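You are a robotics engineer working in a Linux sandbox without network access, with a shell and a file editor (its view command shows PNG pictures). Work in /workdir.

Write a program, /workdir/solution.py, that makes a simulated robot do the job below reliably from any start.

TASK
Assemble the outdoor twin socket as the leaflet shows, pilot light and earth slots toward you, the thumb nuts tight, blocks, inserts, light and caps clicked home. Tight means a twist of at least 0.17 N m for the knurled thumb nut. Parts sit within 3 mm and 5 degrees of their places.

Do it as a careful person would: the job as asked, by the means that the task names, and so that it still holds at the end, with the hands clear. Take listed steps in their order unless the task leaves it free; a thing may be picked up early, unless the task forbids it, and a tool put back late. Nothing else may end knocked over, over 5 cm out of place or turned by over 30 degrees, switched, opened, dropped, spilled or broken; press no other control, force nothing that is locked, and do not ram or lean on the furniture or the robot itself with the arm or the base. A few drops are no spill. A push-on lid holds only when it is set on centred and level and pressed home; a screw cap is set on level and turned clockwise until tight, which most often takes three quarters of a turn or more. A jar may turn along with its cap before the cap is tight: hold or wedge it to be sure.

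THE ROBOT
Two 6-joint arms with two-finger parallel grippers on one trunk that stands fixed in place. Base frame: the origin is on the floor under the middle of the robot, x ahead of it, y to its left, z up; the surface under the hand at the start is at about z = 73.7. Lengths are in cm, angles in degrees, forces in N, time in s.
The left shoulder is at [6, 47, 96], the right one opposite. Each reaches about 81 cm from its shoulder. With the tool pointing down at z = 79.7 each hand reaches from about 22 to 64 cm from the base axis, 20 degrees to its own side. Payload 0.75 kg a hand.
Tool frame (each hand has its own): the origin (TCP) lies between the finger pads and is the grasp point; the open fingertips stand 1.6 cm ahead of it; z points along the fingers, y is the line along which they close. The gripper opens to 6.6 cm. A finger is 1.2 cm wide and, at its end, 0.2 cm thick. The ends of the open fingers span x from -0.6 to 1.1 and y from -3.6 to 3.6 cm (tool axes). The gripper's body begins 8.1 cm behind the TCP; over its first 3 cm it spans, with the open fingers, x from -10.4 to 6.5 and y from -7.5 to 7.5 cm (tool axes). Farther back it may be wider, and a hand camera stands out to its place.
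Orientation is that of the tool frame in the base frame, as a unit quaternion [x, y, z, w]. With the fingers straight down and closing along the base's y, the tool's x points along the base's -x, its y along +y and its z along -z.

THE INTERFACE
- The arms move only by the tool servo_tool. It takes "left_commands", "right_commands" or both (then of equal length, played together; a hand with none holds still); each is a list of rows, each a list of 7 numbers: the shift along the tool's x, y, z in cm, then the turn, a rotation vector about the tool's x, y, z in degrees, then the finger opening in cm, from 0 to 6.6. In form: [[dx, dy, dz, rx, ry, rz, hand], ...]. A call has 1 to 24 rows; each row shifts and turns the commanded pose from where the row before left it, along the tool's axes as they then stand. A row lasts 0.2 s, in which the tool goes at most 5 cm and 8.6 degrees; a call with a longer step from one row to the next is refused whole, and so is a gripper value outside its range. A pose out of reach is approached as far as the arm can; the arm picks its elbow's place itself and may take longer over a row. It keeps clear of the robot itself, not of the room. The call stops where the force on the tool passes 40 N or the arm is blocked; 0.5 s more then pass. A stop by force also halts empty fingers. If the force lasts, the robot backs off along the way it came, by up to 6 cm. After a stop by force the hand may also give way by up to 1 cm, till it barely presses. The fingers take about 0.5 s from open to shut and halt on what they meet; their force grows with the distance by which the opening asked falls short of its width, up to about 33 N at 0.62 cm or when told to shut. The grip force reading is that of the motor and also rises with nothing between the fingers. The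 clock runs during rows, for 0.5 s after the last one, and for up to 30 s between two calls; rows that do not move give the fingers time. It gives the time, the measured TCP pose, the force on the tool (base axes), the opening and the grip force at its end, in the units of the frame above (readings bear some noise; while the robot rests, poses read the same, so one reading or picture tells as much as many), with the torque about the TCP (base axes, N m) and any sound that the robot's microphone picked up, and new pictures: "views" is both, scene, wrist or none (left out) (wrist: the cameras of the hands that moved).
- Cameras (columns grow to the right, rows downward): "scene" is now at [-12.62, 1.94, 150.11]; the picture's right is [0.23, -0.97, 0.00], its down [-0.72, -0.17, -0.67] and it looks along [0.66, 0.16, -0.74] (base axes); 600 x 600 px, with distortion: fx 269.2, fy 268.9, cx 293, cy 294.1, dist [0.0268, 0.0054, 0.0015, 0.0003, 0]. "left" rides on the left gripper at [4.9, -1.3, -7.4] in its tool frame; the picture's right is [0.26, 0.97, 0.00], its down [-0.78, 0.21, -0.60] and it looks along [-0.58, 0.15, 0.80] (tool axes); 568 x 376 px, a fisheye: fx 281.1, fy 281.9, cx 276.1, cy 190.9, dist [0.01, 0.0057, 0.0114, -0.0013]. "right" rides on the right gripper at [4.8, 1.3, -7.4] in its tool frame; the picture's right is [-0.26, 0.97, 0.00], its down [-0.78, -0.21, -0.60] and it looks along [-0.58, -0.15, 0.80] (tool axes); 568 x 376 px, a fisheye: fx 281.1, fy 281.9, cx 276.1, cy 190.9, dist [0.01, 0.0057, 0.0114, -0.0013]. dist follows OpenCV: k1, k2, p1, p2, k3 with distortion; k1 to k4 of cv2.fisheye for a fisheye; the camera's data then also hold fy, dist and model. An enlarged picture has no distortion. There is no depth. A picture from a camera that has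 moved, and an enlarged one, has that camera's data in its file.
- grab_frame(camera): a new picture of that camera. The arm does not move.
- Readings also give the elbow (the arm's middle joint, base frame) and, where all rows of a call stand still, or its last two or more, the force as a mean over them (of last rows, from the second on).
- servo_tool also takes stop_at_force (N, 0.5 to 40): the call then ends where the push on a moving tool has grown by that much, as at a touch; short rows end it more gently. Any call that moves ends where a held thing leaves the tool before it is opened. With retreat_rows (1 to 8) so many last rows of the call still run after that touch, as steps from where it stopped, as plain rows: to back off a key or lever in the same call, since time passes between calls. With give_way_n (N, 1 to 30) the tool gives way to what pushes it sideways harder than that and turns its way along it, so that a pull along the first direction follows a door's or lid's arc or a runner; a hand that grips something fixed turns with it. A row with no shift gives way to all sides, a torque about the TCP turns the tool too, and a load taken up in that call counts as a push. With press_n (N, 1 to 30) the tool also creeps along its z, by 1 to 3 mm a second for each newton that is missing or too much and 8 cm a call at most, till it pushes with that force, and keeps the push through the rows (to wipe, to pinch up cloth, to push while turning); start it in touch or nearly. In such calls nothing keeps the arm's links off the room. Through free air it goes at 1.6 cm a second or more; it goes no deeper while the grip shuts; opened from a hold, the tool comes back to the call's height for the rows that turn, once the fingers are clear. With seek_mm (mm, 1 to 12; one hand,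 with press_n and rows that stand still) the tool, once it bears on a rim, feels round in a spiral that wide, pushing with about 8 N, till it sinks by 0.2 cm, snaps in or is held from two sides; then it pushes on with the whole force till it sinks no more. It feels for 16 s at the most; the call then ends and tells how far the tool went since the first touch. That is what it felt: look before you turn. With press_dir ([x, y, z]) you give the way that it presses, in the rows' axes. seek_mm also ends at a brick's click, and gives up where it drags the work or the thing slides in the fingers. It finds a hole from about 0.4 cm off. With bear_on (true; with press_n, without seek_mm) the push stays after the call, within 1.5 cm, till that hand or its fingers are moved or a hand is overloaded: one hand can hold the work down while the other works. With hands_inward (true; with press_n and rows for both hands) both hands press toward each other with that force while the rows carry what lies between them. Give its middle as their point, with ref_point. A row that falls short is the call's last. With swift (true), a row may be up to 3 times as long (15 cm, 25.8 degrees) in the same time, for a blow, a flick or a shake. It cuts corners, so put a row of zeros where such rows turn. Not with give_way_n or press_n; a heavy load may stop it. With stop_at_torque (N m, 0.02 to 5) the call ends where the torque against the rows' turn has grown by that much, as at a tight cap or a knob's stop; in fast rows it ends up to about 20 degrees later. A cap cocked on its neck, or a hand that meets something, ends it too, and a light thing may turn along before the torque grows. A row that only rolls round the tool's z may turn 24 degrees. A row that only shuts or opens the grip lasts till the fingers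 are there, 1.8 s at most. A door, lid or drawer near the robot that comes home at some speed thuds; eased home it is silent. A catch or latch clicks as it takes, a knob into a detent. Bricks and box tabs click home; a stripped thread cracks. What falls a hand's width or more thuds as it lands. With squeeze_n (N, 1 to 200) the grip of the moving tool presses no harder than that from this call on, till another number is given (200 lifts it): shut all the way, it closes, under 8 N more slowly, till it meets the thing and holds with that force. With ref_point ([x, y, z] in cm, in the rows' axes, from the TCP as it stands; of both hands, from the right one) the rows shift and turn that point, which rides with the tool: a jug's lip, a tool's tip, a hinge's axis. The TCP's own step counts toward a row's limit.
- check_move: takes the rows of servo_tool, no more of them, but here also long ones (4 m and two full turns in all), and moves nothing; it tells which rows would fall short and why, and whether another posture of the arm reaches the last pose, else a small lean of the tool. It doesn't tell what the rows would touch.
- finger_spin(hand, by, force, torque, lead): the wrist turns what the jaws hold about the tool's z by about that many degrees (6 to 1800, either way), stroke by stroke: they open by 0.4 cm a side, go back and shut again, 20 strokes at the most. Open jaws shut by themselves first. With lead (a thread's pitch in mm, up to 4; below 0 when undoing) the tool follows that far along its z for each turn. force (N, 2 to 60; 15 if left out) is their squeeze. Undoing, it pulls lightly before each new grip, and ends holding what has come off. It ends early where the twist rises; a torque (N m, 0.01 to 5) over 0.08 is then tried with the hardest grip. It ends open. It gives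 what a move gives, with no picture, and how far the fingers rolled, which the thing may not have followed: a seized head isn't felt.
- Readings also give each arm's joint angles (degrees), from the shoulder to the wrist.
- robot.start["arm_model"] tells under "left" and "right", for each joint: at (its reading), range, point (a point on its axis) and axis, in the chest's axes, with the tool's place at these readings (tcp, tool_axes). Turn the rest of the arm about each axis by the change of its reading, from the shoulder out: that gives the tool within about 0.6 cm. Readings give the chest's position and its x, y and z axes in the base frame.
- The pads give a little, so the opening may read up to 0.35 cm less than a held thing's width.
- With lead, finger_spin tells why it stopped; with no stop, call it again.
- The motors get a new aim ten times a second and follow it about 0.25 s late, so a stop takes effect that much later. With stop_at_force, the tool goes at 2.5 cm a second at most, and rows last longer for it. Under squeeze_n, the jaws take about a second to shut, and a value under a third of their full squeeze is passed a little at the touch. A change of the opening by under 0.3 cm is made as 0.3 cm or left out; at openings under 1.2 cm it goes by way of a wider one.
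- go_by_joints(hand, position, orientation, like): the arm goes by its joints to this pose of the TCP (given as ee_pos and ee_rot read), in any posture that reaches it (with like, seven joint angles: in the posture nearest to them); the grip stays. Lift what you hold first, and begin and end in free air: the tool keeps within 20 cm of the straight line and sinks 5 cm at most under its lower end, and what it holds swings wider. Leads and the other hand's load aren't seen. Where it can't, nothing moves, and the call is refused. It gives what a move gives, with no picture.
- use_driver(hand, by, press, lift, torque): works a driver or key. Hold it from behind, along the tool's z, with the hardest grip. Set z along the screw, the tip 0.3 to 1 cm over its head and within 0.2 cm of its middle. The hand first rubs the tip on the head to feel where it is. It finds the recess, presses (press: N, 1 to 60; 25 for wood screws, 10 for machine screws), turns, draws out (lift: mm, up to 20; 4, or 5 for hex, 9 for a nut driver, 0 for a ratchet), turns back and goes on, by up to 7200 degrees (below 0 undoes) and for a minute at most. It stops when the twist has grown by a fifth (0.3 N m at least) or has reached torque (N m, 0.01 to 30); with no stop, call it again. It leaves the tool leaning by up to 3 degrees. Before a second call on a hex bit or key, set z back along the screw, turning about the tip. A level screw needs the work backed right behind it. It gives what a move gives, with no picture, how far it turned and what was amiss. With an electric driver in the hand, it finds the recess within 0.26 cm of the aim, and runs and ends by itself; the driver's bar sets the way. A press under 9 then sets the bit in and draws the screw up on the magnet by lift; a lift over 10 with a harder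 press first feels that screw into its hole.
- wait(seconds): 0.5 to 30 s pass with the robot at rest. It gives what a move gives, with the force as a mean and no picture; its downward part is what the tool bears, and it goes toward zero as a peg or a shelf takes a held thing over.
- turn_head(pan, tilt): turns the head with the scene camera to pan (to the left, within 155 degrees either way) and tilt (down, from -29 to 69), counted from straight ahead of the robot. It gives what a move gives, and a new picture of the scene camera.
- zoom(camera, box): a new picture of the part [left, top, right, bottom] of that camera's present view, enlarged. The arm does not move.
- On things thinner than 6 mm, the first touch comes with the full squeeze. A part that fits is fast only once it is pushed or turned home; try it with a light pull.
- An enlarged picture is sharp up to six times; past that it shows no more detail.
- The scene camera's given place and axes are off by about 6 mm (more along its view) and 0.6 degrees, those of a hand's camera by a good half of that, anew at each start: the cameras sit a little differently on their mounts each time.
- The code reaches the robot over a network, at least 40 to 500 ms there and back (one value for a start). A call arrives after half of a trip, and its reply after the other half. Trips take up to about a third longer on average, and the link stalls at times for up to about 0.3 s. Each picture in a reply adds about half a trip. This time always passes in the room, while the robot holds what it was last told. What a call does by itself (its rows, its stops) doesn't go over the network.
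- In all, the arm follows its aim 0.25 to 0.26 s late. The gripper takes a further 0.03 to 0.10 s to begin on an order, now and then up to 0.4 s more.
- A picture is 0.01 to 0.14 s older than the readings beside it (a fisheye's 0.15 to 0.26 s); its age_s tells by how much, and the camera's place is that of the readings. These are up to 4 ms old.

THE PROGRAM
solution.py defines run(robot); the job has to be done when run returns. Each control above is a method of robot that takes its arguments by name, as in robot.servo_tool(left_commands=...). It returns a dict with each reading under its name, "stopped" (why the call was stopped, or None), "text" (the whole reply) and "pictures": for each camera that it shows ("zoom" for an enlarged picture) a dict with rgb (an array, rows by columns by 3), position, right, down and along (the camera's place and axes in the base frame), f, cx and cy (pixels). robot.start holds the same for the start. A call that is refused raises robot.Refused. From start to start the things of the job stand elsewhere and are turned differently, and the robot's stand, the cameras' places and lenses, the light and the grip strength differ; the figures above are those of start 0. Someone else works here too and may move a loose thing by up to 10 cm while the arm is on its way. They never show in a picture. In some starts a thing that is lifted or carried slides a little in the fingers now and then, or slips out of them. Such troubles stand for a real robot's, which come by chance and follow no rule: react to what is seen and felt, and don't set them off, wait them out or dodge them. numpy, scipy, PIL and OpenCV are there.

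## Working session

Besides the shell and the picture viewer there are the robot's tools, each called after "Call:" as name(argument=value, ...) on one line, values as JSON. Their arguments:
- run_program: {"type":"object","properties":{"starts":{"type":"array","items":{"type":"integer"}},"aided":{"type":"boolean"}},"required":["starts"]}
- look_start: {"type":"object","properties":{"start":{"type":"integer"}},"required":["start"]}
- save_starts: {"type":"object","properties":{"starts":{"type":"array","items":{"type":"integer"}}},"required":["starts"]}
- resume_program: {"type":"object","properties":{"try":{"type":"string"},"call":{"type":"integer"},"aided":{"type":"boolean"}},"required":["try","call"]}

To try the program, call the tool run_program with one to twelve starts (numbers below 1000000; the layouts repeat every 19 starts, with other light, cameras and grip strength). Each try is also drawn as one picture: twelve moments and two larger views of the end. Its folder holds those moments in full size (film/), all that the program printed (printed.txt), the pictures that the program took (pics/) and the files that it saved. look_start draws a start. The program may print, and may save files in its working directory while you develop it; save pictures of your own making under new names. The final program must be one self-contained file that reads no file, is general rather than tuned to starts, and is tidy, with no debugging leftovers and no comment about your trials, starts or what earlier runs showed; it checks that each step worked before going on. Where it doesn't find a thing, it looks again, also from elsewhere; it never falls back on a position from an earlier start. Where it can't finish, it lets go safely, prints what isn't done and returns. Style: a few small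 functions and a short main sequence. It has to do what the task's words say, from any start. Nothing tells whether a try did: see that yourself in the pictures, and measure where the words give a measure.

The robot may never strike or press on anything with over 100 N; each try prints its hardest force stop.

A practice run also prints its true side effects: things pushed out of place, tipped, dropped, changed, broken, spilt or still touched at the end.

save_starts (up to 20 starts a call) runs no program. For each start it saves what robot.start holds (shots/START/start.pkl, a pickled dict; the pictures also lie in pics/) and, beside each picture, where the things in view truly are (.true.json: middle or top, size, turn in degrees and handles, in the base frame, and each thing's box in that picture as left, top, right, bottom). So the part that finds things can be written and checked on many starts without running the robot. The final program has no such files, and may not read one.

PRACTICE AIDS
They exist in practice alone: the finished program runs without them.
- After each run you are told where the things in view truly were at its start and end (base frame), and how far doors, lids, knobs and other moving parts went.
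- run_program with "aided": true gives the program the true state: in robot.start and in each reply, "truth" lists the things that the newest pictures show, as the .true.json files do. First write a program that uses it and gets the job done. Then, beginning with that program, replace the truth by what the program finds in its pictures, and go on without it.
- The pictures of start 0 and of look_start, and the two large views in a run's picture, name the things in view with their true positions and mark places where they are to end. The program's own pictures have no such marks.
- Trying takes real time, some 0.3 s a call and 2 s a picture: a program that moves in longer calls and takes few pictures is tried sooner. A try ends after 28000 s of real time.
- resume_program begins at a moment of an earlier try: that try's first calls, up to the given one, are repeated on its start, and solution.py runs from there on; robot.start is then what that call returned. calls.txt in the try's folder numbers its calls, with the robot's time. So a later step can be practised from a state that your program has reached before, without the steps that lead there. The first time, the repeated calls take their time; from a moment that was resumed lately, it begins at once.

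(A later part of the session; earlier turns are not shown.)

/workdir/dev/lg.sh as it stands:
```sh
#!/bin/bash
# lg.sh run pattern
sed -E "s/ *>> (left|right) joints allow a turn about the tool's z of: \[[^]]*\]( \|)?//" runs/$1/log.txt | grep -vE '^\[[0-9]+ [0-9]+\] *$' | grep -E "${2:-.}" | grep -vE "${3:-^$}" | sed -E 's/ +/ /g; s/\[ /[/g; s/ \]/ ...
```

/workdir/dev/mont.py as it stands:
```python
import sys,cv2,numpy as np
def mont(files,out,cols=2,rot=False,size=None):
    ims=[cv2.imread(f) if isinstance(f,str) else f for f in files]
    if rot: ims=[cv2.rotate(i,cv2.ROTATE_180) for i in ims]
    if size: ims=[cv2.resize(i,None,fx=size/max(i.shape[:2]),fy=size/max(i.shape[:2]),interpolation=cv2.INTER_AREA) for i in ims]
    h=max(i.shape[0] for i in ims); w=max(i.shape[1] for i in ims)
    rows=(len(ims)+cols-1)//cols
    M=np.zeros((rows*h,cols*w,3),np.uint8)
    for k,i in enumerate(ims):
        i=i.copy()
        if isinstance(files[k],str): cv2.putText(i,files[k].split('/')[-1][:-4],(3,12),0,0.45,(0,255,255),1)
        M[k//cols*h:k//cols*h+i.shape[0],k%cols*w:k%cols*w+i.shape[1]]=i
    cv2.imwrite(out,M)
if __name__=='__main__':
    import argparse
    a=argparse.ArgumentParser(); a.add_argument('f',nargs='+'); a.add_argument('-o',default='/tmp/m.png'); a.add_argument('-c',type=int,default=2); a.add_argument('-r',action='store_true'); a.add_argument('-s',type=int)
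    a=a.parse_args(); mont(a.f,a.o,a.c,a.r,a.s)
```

```bash
cd /workdir && dev/lg.sh 016_start3 . 'settle|found|#0[0-2]' | cut -c1-190 | sed -n '1,330p'
```

```text
[10 10] jig [49.7 4.42 75.81 0.09 -0.44 -6.58] 0.85 leaflet [20. -12. -1. 0. 0. -10.]
[35 78] calibrated left [49.1 4.42 75.93 -0.01 -0.03 -6.33] [0.07 -0.09 0.13 1.5 0.34 -1.94] [-0.06 0.21 -0.71 -0.31 0.01 -0.02]
[55 121] calibrated right [48.41 3.95 75.89 -0.02 -0.05 -7.17] [0.59 -0.11 0.01 -1.08 0.93 -1.] [0.03 -0.02 0.32 0.18 0.33 0.05]
[55 121] CHECKPOINT green block cpu 31
[58 126] plan left cost 5.8 take 2.2 w 1.60 tilt 26 [-59. 57. 55. -23. 47. -129.]
[67 150] gripped 1.54 of 1.60 force 25.70 off [0.04 -0. 0.04 0. 0.24 -0.]
[69 152] place 0 2 7.24 [0. -4.4 0.41 0. 0. 0.] [-40. 61. 45. -28. 62. -112.]
[75 163] touch [-0.17 0.03 -0.14] [-0.9 1.6 0.5]
[76 177] >> the left tool went since the first touch: [-0.15, 0.16, 0.09] | stopped in row 2 (left hand): it sank and bears again, or is held from two sides; the commanded pose is now the me
[76 177] seek [-0.19 0.1 -0.65] [-3.2 1.8 -0.3] 1.52
[77 177] #030_held 0.79 [-0.05 0. 0.02 -0.79 -0.63 -0.71] w 1.52
[77 177] #031_box 0.83 144 [-0.06 0.05 0.02 -0.02 0.04 -0.1]
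[77 177] seen [-0.15 0.1 -0.71 -1.35 -0.41 0.81]
[77 177] IN green block seek
[78 179] down [-0.04 0.05 -0.13] [-8. 10. 6.9]
[79 181] push 5 [-0.04 0.04 -0.23] [0.8 -2.4 12.1] 1.52
[80 183] >> heard: snap
[80 183] push 10 [0.04 0.08 -0.33] [0.1 -3.8 15.4] 1.54
[82 184] #032_held 0.89 [0.03 0.04 -0.03 -3.23 -0.14 -2.23] w 1.54
[82 184] #033_box 0.79 133 [0.04 -0. -0.04 -0. -0.01 -0.04]
[82 184] seen [-0.13 0.08 -0.25 2.71 1.82 -0.99]
[86 190] #034_box 0.81 256 [-0. -0.01 0.02 -0.03 0.01 -0.13]
[86 190] #035_after 0.94 [-0.12 0. -0.2 -0.02 2.18 -1.28]
[86 190] CHECKPOINT grommet cpu 34
[92 207] #036_examine grommet [0.52 0.93 0.43 0.75 0.36 0.67]
[92 207] plan right cost 0.9 take 0.3 w 1.10 tilt 14 [48. 49. 65. 9. 77. 32.]
[95 212] #037_pick 0.81 [0.05 0.02 0.02 -0.04 0.12 -0.07]
[98 218] gripped 1.00 of 1.10 force 26.20 off [0.06 0. -0.2 0. 0.04 0.]
[100 219] #038_held 0.88 [-0.01 -0.01 0.02 0.93 -0.07 0.01] w 1.00
[100 219] place 1 2 0.73 [0. -8.35 2.7 -0. -0. -90.] [50. 53. 53. -13. 67. -116.]
[103 226] #039_held 0.82 [-0.01 -0. 0. 0.07 -0.63 -0.06] w 1.00
[103 226] #040_box 0.77 410 [0.1 -0.01 -0.06 -0.14 -0.09 -0.34]
[105 230] touch [0.1 0.05 0.05] [0.6 0.9 1.3]
[106 236] >> the right tool went since the first touch: [-0.17, -0.01, -2.7] | stopped in row 2 (right hand): it sank and bears again, or is held from two sides; the commanded pose is now th
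[106 236] seek [-0.03 0.05 -3.06] [0.8 1.7 4.6] 0.99
[107 236] #041_held 0.79 [-0.03 -0. 0.01 -0.44 -0.41 0.02] w 0.99
[107 236] #042_box 0.67 349 [0.07 0.05 -0.01 -0.14 -0.11 -0.22]
[107 236] seen [0.02 -0.1 -3.08 -0.3 -0.03 0.16]
[107 236] IN grommet seek
[108 239] down [-0.04 0.03 0.02] [-2.9 -2.7 10.2]
[109 240] push 4 [-0.06 0.03 0.01] [2.4 2.2 10.4] 0.99
[110 242] push 8 [-0.07 0.04 -0.] [1.7 -1.3 14.3] 0.99
[111 244] push 15 [-0.17 0.1 -0.03] [2.3 -0.4 19.2] 1.00
[113 245] #043_held 0.88 [0.01 0.01 -0. -1.75 1.12 -1.26] w 1.00
[113 245] #044_box 0.67 349 [0.01 -0. 0. -0.12 -0. -0.14]
[113 245] seen [-0.01 -0.12 -0.01 -1.25 0.75 -0.53]
[117 250] #045_box 0.72 453 [-0.01 -0.03 -0.01 -0.1 -0.12 0.02]
[117 250] #046_after 0.91 [-0. 0.03 0.05 0.51 -0.04 -0.38]
[117 250] CHECKPOINT grommet cpu 38
[117 250] CHECKPOINT gasket cpu 38
[117 250] plan left cost 1.4 take 1.1 w 0.70 tilt 0 [-14. 25. 112. -1. 42. -6.]
[122 264] #047_pick 0.91 [-0.05 -0.15 0.06 -0.13 -0.01 0.29]
[125 269] gripped 0.59 of 0.70 force 25.70 off [-0.11 -0. 0.01 0. 0.09 0.]
[127 271] #048_held 0.93 [-0.03 -0. 0.03 -0.03 -0.25 -0.01] w 0.59
[127 271] place 0 2 1.12 [0. 0. 5.8 0. 0. 0.] [-38. 51. 52. -2. 77. -29.]
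[130 277] #049_held 0.93 [0. 0. -0. -0.09 0.11 0.] w 0.59
[130 277] #050_box 0.70 665 [0.03 -0. 0.03 -0.01 -0.04 0.01]
[133 282] touch [0.03 0.05 -0.05] [-3.3 2.2 1.5]
[134 301] >> the left tool went since the first touch: [0.04, 0.29, -0.09]
[134 301] seek [-0.15 0.2 -1.59] [-2.2 -5.2 8.2] 0.60
[135 301] #051_held 0.91 [0.02 -0. -0.04 0.45 0.43 -1.79] w 0.60
[135 301] #052_box 0.66 485 [0.08 -0.03 0.22 -0.3 -0.06 0.36]
[135 301] seen [-0.01 0.26 -1.58 -1.75 0.18 -0.5]
[135 301] IN gasket seek
[136 303] down [0.13 0.13 -0.12] [-6.5 -1.3 13.5]
[137 305] push 3 [0.13 0.15 -0.21] [-6.2 -4.3 17.2] 0.60
[139 306] #053_held 0.90 [0.01 0. -0.05 0.73 0.62 1.1] w 0.60
[139 306] #054_box 0.71 466 [-0.01 0.11 -0.08 0.22 -0.04 -0.13]
[139 306] seen [0.03 0.08 -0.02 -0.08 0.37 -0.39]
[143 312] #055_box 0.67 474 [0.03 -0.03 0.22 -0.35 -0.05 0.45]
[143 312] #056_after 0.88 [-0.03 0.23 0.74 2.11 -0.02 0.28]
[143 312] CHECKPOINT panel cpu 40
[143 312] plan left cost 1.2 take 0.5 w 4.90 tilt 11 [-13. 46. 69. -15. 63. -89.]
[146 318] #057_pick 0.85 [-0.06 -0.07 -0.09 0.18 0.03 -0.24]
[149 323] gripped 4.91 of 4.90 force 25.80 off [0.03 0. -0.04 -0. 0.16 -0.]
[151 325] #058_held 0.83 [0.05 0.01 -0.02 0.34 -0.3 -0.32] w 4.91
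[151 325] place 0 1 0.65 [0. 0. 6.2 0. 0. 0.] [-38. 50. 52. -13. 71. -117.]
[155 331] #059_held 0.82 [-0. 0.01 0.01 0.25 0.02 -0.09] w 4.91
[155 331] #060_box 0.00 0 [0. 0. 0. 0. 0. 0.]
[159 337] touch [0.05 -0.14 0.24] [-1.1 0.7 -1.1]
[160 345] >> the left tool went since the first touch: [-0.05, 0.08, -1.24] | stopped in row 2 (left hand): it sank and bears again, or is held from two sides; the commanded pose is now the 
[160 345] seek [0.06 -0.14 -1.18] [3.2 -2. 3.9] 4.91
[161 345] #061_held 0.81 [-0.01 0. -0.01 -0.04 -0.73 -0.04] w 4.91
[161 345] #062_box 0.00 0 [0. 0. 0. 0. 0. 0.]
[161 345] seen [0.06 -0.11 -1.21 0.29 0.71 -0.18]
[161 345] IN panel seek
[162 347] down [-0.02 -0.13 0.05] [5.1 -4.5 1.8]
[163 348] push 3 [0.01 -0.11 -0.] [4.5 -3.9 10.1] 4.91
[164 350] push 6 [0.04 -0.07 -0.06] [-0.7 -2.8 12.5] 4.91
[166 351] #063_held 0.81 [0.03 0.01 -0.05 -1.29 0.75 -0.55] w 4.91
[166 351] #064_box 0.00 0 [0. 0. 0. 0. 0. 0.]
[166 351] seen [0. -0.09 0.03 0.27 -0.3 -0.12]
[170 356] #065_box 0.00 0 [0. 0. 0. 0. 0. 0.]
[170 356] #066_after 0.82 [0.02 -0.08 0.02 0.37 -0.39 -0.17]
[170 356] CHECKPOINT nut cpu 42
[175 372] #067_examine nut [0.24 0.53 0.1 0.41 0.09 0.31]
[175 372] plan right cost 0.8 take 0.4 w 2.20 tilt 6 [57. 46. 73. 0. 54. 6.]
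[179 377] #068_pick 0.56 [0.03 0.04 -0.08 0.15 0.07 0.06]
[182 382] gripped 2.07 of 2.20 force 26.40 off [-0.13 -0. -0.09 0. -0.29 0.]
[184 384] #069_held 0.48 [0.05 0.01 -0.13 0.17 0.86 -0.02] w 2.07
[184 384] place 0 24 0.45 [-4.1 -7.6 6.8 0. 0. 0.] [49. 49. 55. 1. 69. -2.]
[187 388] #070_held 0.76 [-0.09 -0.02 0.14 1.2 0.2 -0.21] w 2.07
[187 388] #071_box 0.64 516 [0.05 -0.02 0.16 0.4 -0.2 0.01]
[189 392] touch [0.06 0.05 -0.02] [-4.2 -4.7 4.3]
[190 409] >> the right tool went since the first touch: [-0.34, 0.07, -0.08]
[190 409] seek [-0.24 0.11 -0.09] [1.2 -3.8 5.8] 2.06
[191 409] #072_held 0.79 [0.06 -0.01 -0.08 0.42 2.54 -0.06] w 2.06
[191 409] #073_box 0.51 395 [-0.31 0.07 0.31 0.56 -0.4 0.43]
[191 409] seen [-0.03 0.03 -0.16 -2.11 -0.17 -1.65]
[193 411] #074_held 0.79 [-0.02 -0. 0.02 0.85 -1.95 -0.17] w 2.06
[193 411] #075_box 0.46 372 [-0.16 -0.1 0.27 0.06 -0.24 0.44]
[198 418] touch [-0.09 0.28 0.48] [2.7 0.6 -2.5]
[199 437] >> the right tool went since the first touch: [0.11, -0.14, -0.11]
[199 437] seek [0.37 0.08 -0.35] [-1.9 4.2 7.1] 2.06
[200 437] #076_held 0.80 [-0.03 0. -0. 0.69 3.27 -0.08] w 2.06
[200 437] #077_box 0.58 415 [0.12 -0.04 -0.08 -0.07 0.05 0.34]
[200 437] seen [0.22 0.12 -0.29 -2.07 1.44 1.19]
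[200 437] IN nut seek
[200 437] arc 75.00 -115.00 tilt 11.70 [45.25 55.77 40.31 12.39 84.82 -81.8] [53.07 55.11 41.65 -10.81 84.22 118.27]
[201 441] stroke 0 total 108 [0.29 -0.07 0.37 0.67 0.35 -108.93] [-4.3 1.2 9.4] [0.04 0.1 0.08] 2.08
[204 448] #078_nut 0.65 [0.25 0.09 0.45 -0.65 0.52 -0.]
[206 455] stroke 1 total 298 [0.23 -1.75 -0.4 -3.2 -2.46 -114.86] [-15.2 -21.3 7.] [0.09 -0.17 0.24] 0.00
[210 469] stroke 2 total 487 [-0.51 0.13 -0.17 -0.78 -0.25 -113.55] [-4.2 -6.2 -0.7] [0.01 -0.02 0.05] 0.02
[214 483] stroke 3 total 675 [-0.82 0.59 0.05 -0.26 0.47 -113.13] [-4.9 -6.3 -0.5] [0. -0.01 0.04] 0.00
[217 490] #079_nut 0.20 [0.01 0.15 0.93 -2.07 2.5 0.]
[222 496] #080_box 0.26 341 [-0.16 0.54 0.25 0.59 0.03 -0.05]
[222 496] #081_after 0.16 [0.33 -0.09 -0.32 1.08 2.15 0.21]
[222 496] CHECKPOINT insert cpu 47
[224 499] #082_examine insert [0.45 0.9 0.29 0.66 0.24 0.56]
[224 499] plan right cost 6.3 take 0.5 w 4.60 tilt 11 [27. 52. 59. -12. 67. -97.]
[226 506] #083_pick 0.89 [0.01 -0.01 -0.07 -0. 0.09 0.15]
[229 511] gripped 4.46 of 4.60 force 25.90 off [-0.03 -0. 0. 0. -0.1 -0.]
[231 513] #084_held 0.78 [-0.04 -0. -0.02 -0.24 -0.61 0.02] w 4.46
[231 513] place 289 1 5.83 [0. -19. 0. 0. 0. 0.] [35. 50. 61. 9. 77. 41.]
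[235 520] #085_held 0.81 [-0. -0.01 0.01 -0.1 0.08 0.12] w 4.46
[237 523] put [-0.02 0.06 -0.15]
[242 529] #086_examine insert [0.44 0.88 0.28 0.63 0.27 0.63]
[242 529] plan right cost 3.0 take 0.8 w 4.60 tilt 17 [38. 33. 96. 1. 32. 2.]
[244 533] #087_pick 0.87 [0. -0.01 0.02 -0.07 0.02 0.01]
[248 539] gripped 4.46 of 4.60 force 26.20 off [-0.09 0. 0.01 -0. 0.01 -0.]
[250 541] #088_held 0.83 [-0.03 -0.01 -0.01 0.19 -0.05 -0.14] w 4.46
[250 541] place 0 1 4.90 [0. -3. 5.64 0. 0. 0.] [49. 53. 45. -3. 63. 14.]
[254 548] #089_held 0.86 [0. 0. -0.01 -0. 0.02 0.05] w 4.46
[254 548] #090_box 0.19 382 [0.03 -0.07 0.01 -0.11 -0.18 0.1]
[256 551] touch [-0.07 -0.02 -0.12] [-5.3 -5.6 -1.1]
[257 569] >> the right tool went since the first touch: [0.35, 0.33, -0.02]
[257 569] seek [0.55 0.78 -0.15] [1.9 1.5 8.5] 4.46
[258 569] #091_held 0.84 [0.01 0. -0.02 -0.21 1.42 -0.1] w 4.46
[258 569] #092_box 0.19 333 [0.08 0.19 0. 0.03 0.12 0.2]
[258 569] seen [0.48 0.73 -0.13 0.34 0.11 -0.14]
[260 571] #093_held 0.85 [-0. -0. 0. -0.02 -0.25 0.] w 4.46
[260 571] #094_box 0.19 353 [-0.02 -0.02 0.02 -0. -0.13 -0.39]
[265 578] touch [-0.05 -0.05 -0.14] [-5.5 -5.8 1.1]
[266 596] >> the right tool went since the first touch: [0.25, 0.34, -0.01]
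[266 596] seek [0.32 0.55 -0.16] [-3. -3.1 5.9] 4.46
[267 596] #095_held 0.86 [0. 0. -0.03 -0.14 0.29 0.] w 4.46
[267 596] #096_box 0.19 337 [0. 0.02 0.07 0.01 0. -0.1]
[267 596] seen [0.3 0.54 -0.14 -0.1 0.15 0.77]
[269 598] #097_held 0.85 [-0. 0. 0. -0.01 0.01 -0.01] w 4.46
[269 598] #098_box 0.20 356 [-0.02 -0.09 0.03 -0.09 -0.13 -0.26]
[274 605] peck [0.03 0.08 -0.13] [-0.56 0.17 0.] [-5.5 -6.6 5.5]
[276 608] peck [-0.05 0.05 -0.15] [-0.85 0.47 -0.05] [-5. -5.8 3.2]
[278 611] peck [0.05 0.04 -0.14] [-0.89 0.36 -0.09] [-4. -3.6 1.7]
[280 614] peck [0.03 -0.05 -0.14] [-1.05 0.24 -0.03] [-4.5 -5.1 1.8]
[282 617] peck [-0.06 -0.04 -0.13] [-1.2 0.5 0.36] [-2.7 -2.1 2.2]
[284 620] peck [-0.03 -0.07 -0.13] [-1.11 0.5 0.16] [0.7 -0.6 0.7]
[286 623] peck [-0.1 -0.13 -0.14] [-0.84 0.45 -0.05] [-4. -5. 1.7]
[288 624] #099_held 0.85 [-0.01 0. -0.02 -0.47 -0.7 -0.04] w 4.46
[288 624] #100_box 0.18 349 [-0.08 0.08 -0.01 0.04 0. 0.21]
[290 628] peck [-0.02 -0.04 -0.13] [-0.32 0.56 -0.28] [0.4 -0.7 2.9]
[292 631] peck [-0.03 -0.14 -0.12] [-0.21 0.24 -0.15] [-1.9 -2.3 3.]
[294 634] peck [-0.02 -0.11 -0.14] [-0.16 0.21 -0.15] [-4.3 -5.4 0.2]
[296 637] peck [0.1 -0.11 -0.15] [-0.24 -0.05 0.05] [-3.2 -4. 1.2]
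[298 640] peck [-0.03 0.04 -0.02] [0.16 0.48 -0.01] [-2.2 -1.6 0.1]
[300 643] peck [0.07 -0.05 -0.13] [-0.12 0.3 -0.01] [-3.1 -2.2 0.1]
[302 646] peck [-0.06 -0.04 -0.14] [0.3 0.29 0.09] [-4. -4.9 2.3]
[304 647] #101_held 0.84 [-0. -0. -0.02 -0.18 -0.43 0.03] w 4.46
[304 647] #102_box 0.17 363 [-0.04 -0.01 0.06 -0.04 -0.11 0.23]
[305 650] peck [-0.01 -0.09 -0.14] [0.67 0.09 -0.09] [-4.1 -5. 2.5]
[307 652] peck [0.04 -0.13 -0.16] [0.71 -0.13 -0.12] [-6.3 -6.3 5.1]
[309 656] peck [0.09 -0.01 -0.13] [0.53 -0.15 0.23] [0.3 1. 1.2]
[311 658] peck [0.11 0.09 -0.11] [0.95 -0.16 0.12] [-2.2 -2.3 0.3]
[313 661] peck [0.08 -0.09 -0.14] [0.3 0.09 -0.13] [-5.2 -5. 0.]
[315 664] peck [0.09 0.04 -0.13] [0.9 -0.14 0.11] [-4.1 -5.2 1.1]
[317 667] peck [0.08 0.07 -0.16] [0.57 0.12 -0.04] [-5. -6. 3.3]
[318 669] NOT IN insert peck
[322 675] #103_held 0.81 [-0.01 -0. -0.01 0.21 0.04 -0.08] w 4.46
[324 678] put [0.04 -0.03 -0.27]
[327 682] CHECKPOINT light cpu 57
[329 685] #104_examine light [0.4 0.74 0.1 0.34 0.09 0.51]
[329 685] plan right cost 13.6 take 0.2 w 1.60 tilt 6 [42. 36. 93. -2. 56. -18.]
[331 689] #105_pick 0.59 [0.01 0.02 0.03 0.41 -0.23 -0.]
[334 694] gripped 1.44 of 1.60 force 26.20 off [-0.08 0. 0.06 -0. 0.23 -0.]
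[336 696] #106_held 0.68 [-0.06 0.01 0.04 0.06 0.09 -0.44] w 1.44
[336 696] place 71 24 13.32 [-8.91 -12.09 0.8 35.18 84.92 -35.18] [52. 45. 75. -6. 61. -70.]
[339 700] #107_held 0.70 [-0.01 -0. 0.02 -0.01 -0.06 0.07] w 1.44
[341 703] put [-0.02 -0.04 -0.27]
[348 712] #108_examine light [0.38 0.72 0.08 0.43 0.01 0.22]
[348 712] plan right cost 10.4 take 5.8 w 1.60 tilt 53 [29. 52. 79. 58. 71. -128.]
[352 722] #109_pick 0.82 [0.04 0. 0.01 -0.05 -0.22 0.]
[355 726] gripped 1.43 of 1.60 force 26.30 off [0.07 0. 0.05 0. -0.21 -0.]
[357 728] #110_held 0.69 [-0.05 -0. 0.04 0.45 -0.38 0.32] w 1.43
[357 728] place 3 24 4.69 [-3.6 0. 5.66 0. 0. 45.] [56. 43. 73. -22. 30. -144.]
[361 736] #111_held 0.82 [-0.01 -0. 0.02 -0.24 0.05 -0.17] w 1.43
[361 736] #112_box 0.16 293 [0.6 0.18 0.09 0.08 -0.29 0.17]
[363 739] touch [0.03 -0.07 -0.08] [-2.1 -2.8 2.2]
[364 757] >> the right tool went since the first touch: [0.23, 0.33, -0.1]
[364 757] seek [0.26 0.45 -0.18] [-3.6 -4.7 6.5] 1.43
[365 757] #113_held 0.84 [0.03 -0.02 -0.05 -0.63 -0.18 -0.42] w 1.43
[365 757] #114_box 0.14 269 [0.45 0.31 0.08 0.02 -0.21 0.04]
[365 757] seen [0.5 0.13 -0.12 -0.6 -0.83 0.34]
[367 759] #115_held 0.85 [0. 0. -0.01 -0.03 -0.1 -0.03] w 1.43
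[367 759] #116_box 0.14 270 [0.48 0.27 0.06 -0.01 -0.22 0.12]
[372 766] touch [0.09 -0.05 -0.01] [-1.7 -2.3 1.1]
[373 784] >> the right tool went since the first touch: [-0.12, 0.67, -0.04]
[373 784] seek [0.02 0.81 -0.14] [0.5 3.3 5.2] 1.44
[374 784] #117_held 0.85 [0. -0. 0. -0.04 -1.41 -0.03] w 1.44
[374 784] #118_box 0.14 261 [0.45 0.23 0.02 -0.07 -0.19 0.04]
[374 784] seen [0.55 0.56 -0.14 0.83 0.18 -0.48]
[376 786] #119_held 0.84 [0.01 0.01 -0.02 -0.24 0.25 -0.2] w 1.44
[376 786] #120_box 0.14 256 [0.46 0.22 0.02 -0.07 -0.21 0.06]
[381 793] peck [0.1 -0.1 -0.11] [-0.16 -0.08 -0.] [-0.4 -3.1 3.9]
[383 796] peck [-0.14 0.01 -0.11] [0.55 -0.18 0.37] [-1.9 -1.2 4.1]
[385 798] peck [0.01 -0.02 -0.12] [0.35 -0.4 0.22] [-1.8 -2.9 4.4]
[387 802] peck [0.07 0.02 -0.11] [0.74 -0.42 -0.17] [-1.7 -4.5 4.2]
[389 804] peck [-0.05 0.03 -0.11] [0.84 -0.26 0.24] [-2.2 -2.2 4.8]
[391 807] peck [0.09 -0.05 -0.12] [0.7 -0.35 -0.23] [-0.5 -0.9 2.7]
[393 810] peck [-0.18 -0.06 -0.15] [1.05 0.2 0.25] [-1.9 -1.5 2.3]
[395 812] #121_held 0.85 [0.02 -0. -0.03 -0.09 -0.38 -0.07] w 1.44
[395 812] #122_box 0.15 285 [0.63 0.3 0.05 0.07 -0.34 0.04]
[398 817] peck [0.1 0.12 -0.1] [-0.12 -0.05 0.16] [-1.4 -3.1 3.8]
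[400 820] peck [0.01 -0.02 -0.1] [-0.24 0.44 -0.] [-3.5 -4.2 4.1]
[402 823] peck [-0. -0.03 -0.1] [-0.4 0.82 -0.1] [-0.7 -2.4 1.4]
[404 826] peck [0. 0.01 -0.09] [-0.22 0.77 -0.1] [-2.9 -3.8 4.]
[406 829] peck [0.04 -0.1 -0.1] [-0.36 0.77 -0.26] [0.3 -1.6 1.9]
[408 832] peck [0.03 -0.06 -0.08] [-0.62 0.49 0.31] [0.5 -0.9 3.]
[410 835] peck [0. -0. -0.1] [-0.05 0.56 -0.1] [-2.1 -4.3 3.5]
[412 836] #123_held 0.84 [-0. 0.01 0. -0.46 0.05 -0.39] w 1.44
[412 836] #124_box 0.15 290 [0.57 0.37 0.04 0.06 -0.28 0.04]
[414 840] peck [0. 0.05 -0.1] [-0.65 0.12 0.33] [-0.6 -1.9 3.9]
[416 842] peck [-0.01 0.07 -0.1] [-0.66 0.24 0.34] [-2.5 -3.8 2.3]
[418 846] peck [0.02 0.01 -0.12] [-0.8 0.39 0.21] [-1.2 -2. 2.2]
[420 848] peck [0.01 0.01 -0.11] [-0.66 0.48 0.07] [-2.5 -2.2 3.8]
[422 852] peck [-0. 0.02 -0.11] [-0.5 0.43 -0.05] [-0.3 -1.1 1.8]
[424 854] peck [0.05 -0.06 -0.11] [-0.47 0.39 -0.22] [-3.8 -3.3 3.6]
[426 857] peck [0. 0.02 -0.11] [-0.31 0.45 0.32] [-2.4 -4.5 3.5]
[427 859] NOT IN light peck
[431 864] #125_held 0.86 [0.04 0. -0.07 0.23 -0.14 0.16] w 1.44
[433 867] put [0.14 0.05 -0.02]
[436 872] CHECKPOINT cap cpu 65
[442 890] #126_examine cap [0.44 0.82 0.3 0.7 0.08 0.45]
[442 890] plan left cost 2.3 take 0.6 w 5.70 tilt 17 [-57. 44. 77. 19. 62. 76.]
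[445 896] #127_pick 0.76 [0.05 -0.06 0.01 0.05 -0.05 -0.04]
[448 902] gripped 5.65 of 5.70 force 26.30 off [0.11 0. -0.08 -0. -0. -0.]
[450 903] #128_held 0.82 [-0.02 0.01 0.02 0.05 -0.11 0.] w 5.65
[450 903] place 17 24 0.95 [0. -3. 6.8 -0. -0. -105.] [-44. 50. 52. -9. 61. -154.]
[455 918] #129_held 0.75 [0.01 0. -0.01 0.07 0.46 0.02] w 5.65
[455 918] #130_box 0.11 291 [0.13 0.1 -0.01 0.04 -0.07 -0.13]
[458 923] touch [0.08 -0.02 0.04] [-1. 0.8 0.7]
[459 940] >> the left tool went since the first touch: [0.48, -0.11, -0.55] | stopped in row 2 (left hand): it sank and bears again, or is held from two sides; the commanded pose is now the 
[459 940] seek [0.81 -0.29 -0.91] [-0.7 -0.2 3.6] 5.65
[460 940] #131_held 0.77 [-0.01 -0. -0.04 0.02 -0.98 0.01] w 5.65
[460 940] #132_box 0.09 352 [-0.06 0.03 0.02 -0.05 0.04 -0.18]
[460 940] seen [0.04 0.83 -0.88 0.35 -0.08 -0.17]
[460 940] IN cap seek
[461 942] down [0.65 -0.18 1.29] [5.9 -5.2 6.4]
[462 944] push 5 [0.65 -0.17 1.26] [1.2 -2.6 10.2] 5.65
[463 946] push 10 [0.62 -0.12 1.23] [0.1 -1.4 12.2] 5.65
[464 947] push 15 [0.56 -0.06 1.18] [3.1 -5.7 16.2] 5.65
[465 949] push 20 [0.35 0.06 0.94] [1.4 -4.3 17.2] 5.68
[466 951] push 26 [0.2 0.27 0.83] [5.4 -7.6 21.5] 5.69
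[468 952] #133_held 0.82 [0.15 -0.01 -0.16 2.69 -3.95 0.94] w 5.69
[468 952] #134_box 0.09 352 [0.07 -0.02 -0.01 -0.05 0.05 -0.24]
[468 952] seen [-0.38 0.1 1.05 2.21 10.29 -2.85]
[472 958] #135_box 0.10 405 [0.09 0.1 0.06 0.13 -0. -0.51]
[472 958] #136_after 0.58 [-0.07 0.03 0.88 -2.44 0.79 -0.]
[472 958] CHECKPOINT end cpu 68
```

```bash
cd /workdir && dev/lg.sh 016_start12 . 'settle|found|#0[0-2]|_held|push' | cut -c1-170 | sed -n '1,200p'
```

```text
[10 9] jig [48.92 2.95 75.43 0.16 -0.67 2.18] 0.88 leaflet [22. -12. -1. 0. 0. 5.]
[35 72] calibrated left [47.34 3.7 75.46 -0.01 0.05 2.08] [0.84 -0.25 0.12 -2.94 -0.22 3.22] [0.08 0.13 -0.36 -0.05 -0.09 0.36]
[55 112] calibrated right [47.26 4. 75.53 0.04 0.05 1.55] [-0.59 -0.32 0.37 1.33 0.21 -1.04] [0.01 -0.16 -1.03 0.09 0.08 -0.11]
[55 112] CHECKPOINT green block cpu 32
[58 116] plan right cost 5.8 take 0.3 w 2.60 tilt 8 [47. 37. 91. 6. 58. 42.]
[64 126] gripped 2.51 of 2.60 force 32.60 off [0.07 -0. -0.01 0. 0.15 -0.]
[66 127] place 52 2 5.58 [-13. -11. 0. 0. 0. 30.] [53. 47. 71. 3. 70. 20.]
[72 135] put [0.02 -0.06 -0.04]
[78 143] plan left cost 2.8 take 1.0 w 1.60 tilt 23 [-64. 51. 67. 6. 39. -11.]
[84 161] #030_pick 0.86 [0.04 0.02 0.04 -0.33 -0.4 0.05]
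[88 167] gripped 1.51 of 1.60 force 33.10 off [0.01 0. 0.2 -0. -0.29 0.]
[90 168] place 0 2 2.59 [0. -4.4 0.41 0. 0. 0.] [-45. 58. 52. -17. 53. 50.]
[93 174] #033_box 0.74 122 [0.05 0.01 0.04 -0.08 0.03 0.21]
[97 180] touch [0.08 -0.05 0.04] [-2.1 2.8 1.6]
[98 194] >> the left tool went since the first touch: [-0.25, 0.27, -0.26] | stopped in row 2 (left hand): it sank and bears again, or is held from two sides; the command
[98 194] seek [-0.05 0.05 -0.63] [-0.8 1.4 2.3] 1.51
[99 194] #035_box 0.70 105 [-0.06 -0. -0.01 0.02 -0.06 0.11]
[99 194] seen [0.01 -0.24 -0.75 -3.68 -0.5 -0.03]
[99 194] IN green block seek
[100 196] down [0.02 -0.21 -0.06] [-3.7 4.4 3.8]
[104 202] >> heard: snap
[106 203] #037_box 0.74 117 [-0. 0.02 -0.03 0.03 -0.04 0.01]
[106 203] seen [0.08 -0.22 -0.2 -1.47 -1.2 -1.43]
[110 209] #038_box 0.82 149 [-0.03 0.07 0.02 0.04 -0.02 -0.2]
[110 209] #039_after 0.66 [0.02 -0.11 -0.12 0.45 0.21 -0.81]
[110 209] CHECKPOINT grommet cpu 38
[117 226] #040_examine grommet [0.45 0.83 0.38 0.68 0.32 0.61]
[117 226] plan right cost 1.5 take 0.7 w 1.10 tilt 12 [37. 54. 56. 5. 59. -29.]
[121 231] #041_pick 0.87 [0.02 0.01 0. 0.08 -0.1 0.03]
[124 236] gripped 0.99 of 1.10 force 33.10 off [0.07 0. -0.03 0. 0.15 0.]
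[126 238] place 0 2 0.79 [0. -8.35 2.7 0. 0. 90.] [49. 53. 53. -10. 65. 51.]
[129 243] #044_box 0.72 398 [-0.01 0.11 0. 0.15 -0.01 0.04]
[132 247] touch [-0.04 -0.02 -0.2] [-4.8 -5.5 0.4]
[133 252] >> the right tool went since the first touch: [0.01, -0.01, -1.87] | stopped in row 2 (right hand): it sank and bears again, or is held from two sides; the comm
[133 252] seek [0.13 -0.02 -3.04] [-0.4 -0.7 2.8] 0.98
[134 252] #046_box 0.71 343 [0.08 0.01 0.01 0.11 -0.01 0.33]
[134 252] seen [-0.04 -0.06 -3.09 0.3 0.63 -0.11]
[134 252] IN grommet seek
[135 253] down [0.07 -0. 0.01] [2.6 2.1 2.9]
[140 259] #048_box 0.70 347 [0.01 0.02 0. 0.13 -0.07 -0.]
[140 259] seen [0.01 -0.03 -0.02 0.4 -0.86 -0.51]
[144 264] #049_box 0.72 394 [0. -0.02 0. 0.07 -0.06 0.02]
[144 264] #050_after 0.83 [0.02 0.02 0.01 -0.31 -0.28 -0.46]
[144 264] CHECKPOINT grommet cpu 42
[148 271] #051_examine grommet [0.08 0.33 0.08 0.39 0.07 0.3]
[148 271] SETBACK gone
[150 275] CHECKPOINT gasket cpu 43
[150 275] plan left cost 1.3 take 1.0 w 0.70 tilt 5 [-20. 21. 121. -0. 43. -22.]
[154 288] #052_pick 0.92 [0.1 -0.1 0.04 -0.1 0.02 -0.06]
[157 292] gripped 0.58 of 0.70 force 33.10 off [-0.04 -0. 0.01 0. 0.14 -0.]
[159 294] place 0 2 0.33 [0. 0. 5.8 0. 0. 0.] [-40. 51. 53. -1. 81. -44.]
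[162 300] #055_box 0.73 653 [0.13 -0.02 0.02 -0.01 -0.09 0.11]
[164 303] touch [0.04 0.01 -0.12] [-2. 2. 1.]
[165 322] >> the left tool went since the first touch: [0.06, 0.05, -0.06]
[165 322] seek [0.06 0. -1.74] [1.6 -4.1 9.6] 0.58
[166 322] #057_box 0.71 485 [0.09 -0.03 0.01 0.04 -0.06 -0.35]
[166 322] seen [-0. 0.03 -1.69 -0.3 0.42 -0.44]
[166 322] IN gasket seek
[167 324] down [0.09 0.04 0.07] [3.8 -3.4 11.4]
[170 326] #059_box 0.73 484 [0.03 0.03 -0.01 0.06 0. 0.02]
[170 326] seen [-0.03 0.04 0.04 -0.26 0.51 -0.41]
[174 331] #060_box 0.67 488 [-0.02 0.01 -0.01 0.05 0.03 -0.05]
[174 331] #061_after 0.71 [-0.08 0.08 0.46 2.18 -0.12 0.51]
[174 331] CHECKPOINT panel cpu 45
[174 331] plan left cost 0.9 take 0.5 w 4.90 tilt 6 [-19. 37. 89. -3. 51. 48.]
[177 336] #062_pick 0.76 [-0.26 -0.14 0.03 -0.2 -0.21 0.13]
[180 340] gripped 4.90 of 4.90 force 33.00 off [0.09 -0. -0.09 0. -0.08 -0.]
[182 342] place 0 1 0.43 [0. 0. 6.2 0. 0. 0.] [-44. 49. 54. 1. 71. 20.]
[185 346] #065_box 0.00 0 [0. 0. 0. 0. 0. 0.]
[187 350] touch [-0.01 0.01 -0.09] [-0.5 -0.6 -0.3]
[188 368] >> the left tool went since the first touch: [0.05, 0.06, -0.07]
[188 368] seek [-0.03 -0.11 -1.22] [-7.1 -6.2 6.2] 4.90
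[189 368] #067_box 0.64 27 [0.01 -0.03 0.04 -0.03 -0.03 -0.13]
[189 368] seen [0.09 -0.02 -1.18 -0.12 0.14 -0.6]
[189 368] IN panel seek
[190 369] down [0.1 -0.01 0.15] [-6.2 -6.9 10.8]
[194 373] #069_box 0.66 27 [0.01 -0.03 0.02 -0.17 -0.04 0.04]
[194 373] seen [0.12 0. 0.12 -0.21 -0.25 -0.41]
[198 378] #070_box 0.27 42 [0.08 -0.3 0.08 -0.2 -0.03 0.02]
[198 378] #071_after 0.30 [-0.07 0.3 0.33 -0.81 -1.66 1.18]
[198 378] CHECKPOINT nut cpu 48
[205 394] #072_examine nut [0.24 0.54 0.11 0.34 0.09 0.33]
[205 394] plan right cost 0.8 take 0.3 w 2.20 tilt 6 [45. 52. 62. -2. 72. -7.]
[209 399] #073_pick 0.54 [-0.07 -0.02 -0.11 -0.27 0.33 -0.13]
[212 404] gripped 2.08 of 2.20 force 33.00 off [0.04 -0. -0.01 -0. 0.12 -0.]
[214 406] place 17 24 0.58 [-4.1 -7.6 6.8 -0. -0. -105.] [47. 51. 51. 4. 75. 105.]
[218 412] #076_box 0.64 232 [0.6 -0.06 0.05 -0.02 -0.41 -0.09]
[223 418] touch [0.09 0.24 1.07] [-6.8 -6.4 17.1]
[224 435] >> the right tool went since the first touch: [-1.13, 0.72, -0.43]
[224 435] seek [-1. 0.97 0.63] [0.8 0.9 6.1] 2.08
[225 435] #078_box 0.47 212 [0.18 0.06 -0.13 0.02 -0.19 -0.12]
[225 435] seen [-0.56 -1.32 0.75 1.55 -1.9 0.23]
[227 437] #080_box 0.49 207 [0.15 -0.13 0.05 -0.04 -0.14 0.02]
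[232 443] touch [1.93 -2.09 -0.69] [-2. -2.5 -0.3]
[233 454] >> the right tool went since the first touch: [0.17, -1.02, -3.73] | stopped in row 2 (right hand): it sank and bears again, or is held from two sides; the comm
[233 454] seek [2.22 -3.04 -4.62] [-2.5 -2.6 -1.] 2.07
[234 454] #082_box 0.64 79 [-0.54 0.04 0.08 0.18 0.26 -0.59]
[234 454] seen [2.23 3.43 -4.86 -3.77 4.79 -2.3]
[234 454] IN nut seek
[234 454] arc 180.00 -55.00 tilt 1.10 [49.3 54.31 43.79 -0.2 82.01 -71.61] [49.76 54.18 44.03 -2.16 81.97 164.12]
[235 456] >> stopped in row 3 (right hand): the torque grew by the amount asked; the commanded pose is now the measured one
[235 456] stroke 0 total 4 [2.46 3.62 -4.46 -0.76 1.06 -4.63] [4.4 3.2 -0.7] [0.06 0.04 -0.03] 2.09
[238 462] #083_nut 0.18 [-0.02 0.01 -4.1 0.09 -0.64 -0.]
[243 468] #084_box 0.59 391 [-0.83 0.52 0.32 0.56 0.37 0.65]
[243 468] #085_after 0.26 [0.18 0.19 -0.84 -1.26 1.8 -0.06]
[243 468] CHECKPOINT insert cpu 52
[247 473] #086_examine insert [0.43 0.9 0.27 0.65 0.27 0.64]
[247 473] SETBACK no way to take it to its place
[249 478] CHECKPOINT light cpu 53
[253 484] #087_examine light [0.34 0.72 0.14 0.42 0.07 0.43]
[253 484] SETBACK no way to take it to its place
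[255 488] CHECKPOINT cap cpu 54
[259 500] #088_examine cap [0.54 0.85 0.33 0.67 0.11 0.44]
[259 500] plan left cost 2.0 take 0.8 w 5.70 tilt 29 [-65. 50. 71. 27. 79. 43.]
[262 505] #089_pick 0.77 [0.02 0.01 -0. 0.04 0.05 -0.03]
[265 510] gripped 5.64 of 5.70 force 33.00 off [0.05 0. -0.15 -0. 0.02 -0.]
[267 512] place 13 24 1.11 [0. -3. 6.8 -0. -0. -165.] [-40. 53. 51. -26. 66. -109.]
[272 521] #092_box 0.55 342 [-0.15 0.13 0.1 0.07 0.03 0.21]
[275 526] touch [-0.12 0.08 -0.44] [-4. 3.5 -0.3]
[276 530] >> the left tool went since the first touch: [-0.05, 0.01, -0.86] | stopped in row 2 (left hand): it sank and bears again, or is held from two sides; the comman
[276 530] seek [0.01 -0.01 -1.85] [-3.5 4.3 0.1] 5.61
[277 530] #094_box 0.51 309 [0.03 0.02 0.15 -0.08 -0.25 0.05]
[277 530] seen [0. 0.04 -1.96 0.15 -0.51 -0.51]
[277 530] IN cap seek
[278 532] down [0.14 -0.11 0.22] [4.2 -3.4 2.8]
[281 537] >> heard: snap
[283 538] #096_box 0.54 319 [0.06 -0.04 -0. -0.18 0.07 0.07]
[283 538] seen [-0.11 0.02 0.12 0.73 3.26 -3.53]
[287 543] #097_box 0.59 425 [0.02 -0.04 -0.04 -0.07 -0.06 -0.03]
[287 543] #098_after 0.62 [0. 0.02 0.12 0.02 -0.27 0.]
[287 543] CHECKPOINT end cpu 57
```

```bash
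cd /workdir && dev/lg.sh 016_start1 . 'settle|found|#0[0-1]|_held' | cut -c1-170 | sed -n '1,115p'
```

```text
[10 9] jig [46.59 5.5 75.33 -0.45 -0.22 5.65] 0.86 leaflet [18.8 -16. -1. 0. 0. -2.]
[35 71] calibrated left [47. 6.15 74.79 -0.08 0.1 5.57] [-0.23 0.13 0.21 2.69 -0.66 0.28] [-0.3 0.09 -0.3 0.18 -0.05 -0.02]
[50 104] #020_box 0.90 422 [-0. 0.07 0.02 0.11 0.09 0.11]
[53 110] #021_fingers 0.90 [-0.02 -0.01 0.04 0.01 -0.01 0.03]
[53 110] #022_box 0.89 418 [0.06 -0.01 -0.04 -0.03 -0.1 0.03]
[56 114] #023_fingers 0.86 [0.01 -0. -0.01 0. -0.01 -0.02]
[56 114] #024_box 0.88 539 [0.02 0.01 0.02 0.03 -0.08 0.01]
[56 114] calibrated right [45.98 6.04 74.85 0.03 0.06 5.42] [0.14 -0.06 0.26 1.22 -0.19 1.56] [-0.26 -0.05 -0.76 0.24 0.05 0.16]
[56 114] CHECKPOINT green block cpu 30
[59 118] #025_examine green block [0.48 0.79 0.28 0.6 0.23 0.62]
[59 118] plan right cost 11.0 take 4.7 w 2.60 tilt 56 [75. 48. 94. -49. 79. 146.]
[63 124] #026_pick 0.79 [0.03 -0.03 0.03 -0.25 -0.11 -0.1]
[65 126] >> right hand out of reach, approached as far as the arm can: row 2 (row 2: the arm would meet the robot's body; short by 0.4 cm and 0.0 degrees)
[67 129] gripped 2.51 of 2.60 force 32.30 off [-0.14 -0. 0.01 0. -0.17 -0.]
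[69 130] place 2 2 6.15 [-12. -10. 0. 0. 0. 0.] [66. 38. 97. -47. 38. -85.]
[75 140] put [-0.01 -0.14 -0.23]
[82 150] #029_examine green block [0.46 0.77 0.39 0.74 0.19 0.48]
[82 150] plan left cost 1.9 take 0.9 w 1.60 tilt 17 [-57. 51. 65. -14. 48. -146.]
[89 169] #030_pick 0.73 [-0.02 0.06 0.08 0.29 -0.13 -0.13]
[93 175] gripped 1.50 of 1.60 force 31.60 off [0.02 0. 0.17 0. 0.01 0.]
[95 176] place 0 2 2.09 [0. -4.4 0.41 0. 0. 0.] [-43. 56. 55. -17. 57. -132.]
[99 183] #033_box 0.84 175 [0.01 0. -0.01 -0.05 -0.02 -0.05]
[101 186] peck [-0.11 0.07 -0.58] [0.19 0.27 -0.15] [-2.9 1.7 1.4]
[102 186] #035_box 0.84 129 [-0. 0.01 -0.01 -0.04 -0.03 -0.08]
[102 186] seen [-0.07 0.06 -0.63 -0.06 -0.69 -0.08] -0.62
[102 186] IN green block peck
[103 187] down [0.02 -0.02 0.01] [-8.8 8.3 7.7]
[104 189] push 5 [0.02 -0. -0.01] [0.3 -0.4 11.8] 1.50
[105 190] push 10 [-0.01 0.04 -0.01] [-1.1 -1. 14.5] 1.50
[106 192] >> heard: snap
[106 192] push 15 [0.03 0.13 -0.14] [-1.5 -1. 16.7] 1.52
[108 193] #037_box 0.82 120 [0. 0. -0.03 -0.03 -0.04 -0.01]
[108 193] seen [-0. 0.06 -0.1 0.32 -1.69 -1.44]
[112 198] #038_box 0.82 240 [0.01 -0.03 0. -0.18 0.02 -0.12]
[112 198] #039_after 0.93 [-0.17 0.06 -0.25 0.57 3.13 -1.38]
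[112 198] CHECKPOINT grommet cpu 36
[119 214] #040_examine grommet [0.44 0.97 0.34 0.72 0.18 0.47]
[119 214] plan right cost 1.3 take 0.5 w 1.10 tilt 15 [42. 49. 69. 16. 63. 83.]
[123 222] #041_pick 0.83 [0.02 -0.01 -0.04 -0.04 -0.13 -0.05]
[126 226] gripped 0.99 of 1.10 force 32.00 off [0.1 0. 0.02 -0. 0.21 -0.]
[128 228] place 1 2 1.00 [0. -8.35 2.7 -0. -0. -90.] [52. 55. 51. -15. 65. -130.]
[133 240] #044_box 0.73 435 [0.03 -0. -0.05 -0.11 0. -0.26]
[135 243] peck [-0.11 -0.02 -0.47] [-0.53 -0.59 -0.01] [-3.8 -4.3 2.6]
[136 243] #046_box 0.69 401 [0.01 0.01 -0.01 -0.06 0.01 -0.12]
[136 243] seen [0.04 -0.11 -0.47 -0.67 -0.62 0.22] -0.44
[136 243] IN grommet peck
[137 246] down [-0.02 -0.01 0.06] [-0.7 0.6 11.8]
[138 247] push 4 [-0.01 0.01 0.06] [3.1 3.5 10.] 0.98
[139 248] push 8 [-0.03 0.03 0.06] [4. 2.5 12.8] 0.98
[140 250] push 15 [-0.12 0.08 0.05] [4.9 0.7 17.8] 0.99
[142 251] #048_box 0.69 381 [0. -0.03 -0.01 -0.05 0.09 -0.1]
[142 251] seen [-0.04 -0.07 0.04 -0.36 0.59 -0.99]
[146 256] #049_box 0.70 451 [0. -0.03 0.01 -0.1 -0. -0.05]
[146 256] #050_after 0.90 [-0. -0.01 0.07 -0.01 0.01 -0.7]
[146 256] CHECKPOINT grommet cpu 40
[150 262] #051_examine grommet [0.46 0.85 0.38 0.69 0.32 0.61]
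[150 262] plan right cost 4.1 take 0.2 w 1.10 tilt 12 [22. 42. 83. -5. 66. -18.]
[153 266] #052_pick 0.82 [0.01 -0.03 0.03 -0.07 0.09 -0.2]
[156 271] gripped 0.98 of 1.10 force 32.30 off [-0. 0. -0.01 0. -0.08 -0.]
[158 272] place 157 2 3.85 [-14. -10. 0. 0. 0. 165.] [59. 51. 64. -6. 77. -21.]
[164 281] put [0.14 -0.19 0.07]
[170 288] #055_examine grommet [0.48 0.88 0.4 0.71 0.34 0.64]
[170 288] plan left cost 1.1 take 0.8 w 1.10 tilt 11 [-58. 54. 57. -12. 61. -135.]
[176 306] #056_pick 0.89 [-0.21 0.19 0.39 0.52 0.66 -0.15]
[179 311] gripped 1.01 of 1.10 force 32.10 off [-0. -0. 0.12 0. -0.09 0.]
[181 312] place 0 2 0.51 [0. 8.35 2.7 0. 0. 90.] [-34. 49. 62. -13. 78. -37.]
[185 318] #059_box 0.78 235 [-0.02 -0.02 0. -0.04 -0.07 -0.15]
[188 322] peck [-0. 0. -0.49] [0.18 -0.56 0.21] [-2.1 0.9 0.6]
[189 322] #061_box 0.80 168 [-0.02 -0.03 -0.03 -0.05 0.09 -0.16]
[189 322] seen [0.01 0.01 -0.47 0.14 -0.32 0.43] -0.46
[189 322] IN grommet peck
[190 325] down [-0.02 -0.04 0.14] [-0.5 1.3 4.7]
[191 326] push 4 [-0.01 -0.01 0.12] [-2.2 -0.8 9.2] 0.99
[192 328] push 8 [0.01 0. 0.12] [2.9 -2.6 13.9] 0.99
[193 329] push 15 [0.07 0.05 0.11] [1.8 -3.3 19.9] 0.99
[195 330] #063_box 0.76 133 [-0.02 -0.01 0.02 -0.2 0.19 0.]
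[195 330] seen [0.01 -0.01 0.13 -0.51 0.16 -0.95]
[199 335] #064_box 0.79 190 [0.01 -0.01 0.01 0.01 -0.01 0.11]
[199 335] #065_after 0.90 [-0.03 0.02 0.11 -0.19 0.15 -1.02]
[199 335] CHECKPOINT gasket cpu 46
[199 335] plan left cost 1.4 take 0.3 w 0.70 tilt 3 [-39. 18. 129. 1. 36. 43.]
[202 340] #066_pick 0.79 [-0.18 -0.14 0.09 0.03 -0.04 0.4]
[205 345] gripped 0.58 of 0.70 force 32.40 off [0.03 -0. 0.07 0. 0.02 0.]
[207 346] place 0 2 1.13 [0. 0. 5.8 0. 0. 0.] [-49. 52. 53. -1. 79. 35.]
[210 352] #069_box 0.77 408 [0.01 0. 0.04 -0.02 -0.04 -0.08]
[212 355] peck [-0.09 0.03 -0.54] [0.57 0.73 -0.04] [-4.1 3. 0.8]
[213 355] #071_box 0.79 286 [-0.05 -0.01 -0.02 0.01 -0.02 -0.07]
[213 355] seen [-0.05 0.03 -0.48 0.47 0.35 -0.02] -0.38
[213 355] IN gasket peck
[214 358] down [0.02 -0.03 0.2] [0.7 -0.2 10.9]
[215 359] push 3 [0. -0.01 0.18] [-2.3 2.9 6.1] 0.58
[217 360] #073_box 0.76 210 [0.01 -0.01 0.04 -0.01 -0.13 -0.04]
[217 360] seen [-0. 0.01 0.14 -0.27 0.28 0.23]
[221 364] #074_box 0.76 260 [0.04 0.02 0.02 0.03 -0.04 0.11]
[221 364] #075_after 0.82 [-0.05 0.02 0.05 0.17 0.13 0.19]
[221 364] CHECKPOINT panel cpu 48
[221 364] plan left cost 0.7 take 0.4 w 4.90 tilt 0 [-17. 35. 92. -3. 53. 45.]
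[223 368] #076_pick 0.26 [-0.27 -0.02 0.07 0. 0.01 0.56]
[223 368] SETBACK it is not where it was
[225 371] CHECKPOINT nut cpu 49
[228 375] #077_examine nut [0.05 0.27 -0.03 0.17 -0.04 0.15]
[228 375] SETBACK gone
[230 379] CHECKPOINT insert cpu 50
[236 394] #078_examine insert [0.45 0.89 0.28 0.63 0.28 0.63]
[236 394] plan right cost 8.6 take 4.1 w 4.60 tilt 35 [35. 63. 46. 30. 46. 123.]
[241 411] #079_pick 0.90 [0.04 -0.09 -0.15 0.05 -0.05 -0.21]
[246 417] gripped 4.45 of 4.60 force 31.90 off [-0.06 0. 0.03 -0. -0.03 -0.]
[248 418] place 199 1 4.47 [-13. -24. 0. 0. 0. 90.] [45. 52. 68. -4. 95. -5.]
[255 431] put [-0.11 -0.14 -0.05]
[261 439] #082_examine insert [0.49 0.91 0.32 0.67 0.28 0.6]
[261 439] plan right cost 1.4 take 0.5 w 4.60 tilt 24 [34. 38. 92. 17. 69. 34.]
[264 444] #083_pick 0.68 [-0.01 -0. -0. -0.03 -0.07 0.03]
[267 448] gripped 4.42 of 4.60 force 32.00 off [0.07 0. -0.1 -0. 0.13 0.]
[269 450] place 0 1 0.94 [0. -3. 5.64 0. 0. 0.] [46. 52. 53. 16. 56. 138.]
[273 455] #086_box 0.73 663 [-0.1 -0.03 -0.04 -0.04 -0.06 0.05]
```

```bash
cd /workdir && python dev/mont.py runs/016_start1/snaps/039_after.jpg runs/016_start1/snaps/076_pick.jpg runs/016_start1/snaps/077_examine.jpg runs/016_start3/snaps/067_examine.jpg runs/016_start3/snaps/069_held.jpg runs/016_start3/snaps/072_held.jpg runs/016_start3/snaps/076_held.jpg runs/016_start3/snaps/078_nut.jpg runs/016_start3/snaps/079_nut.jpg -c 3 -s 520; cat runs/016_start1/printed.txt | head -30
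```

```text
(no output)
```

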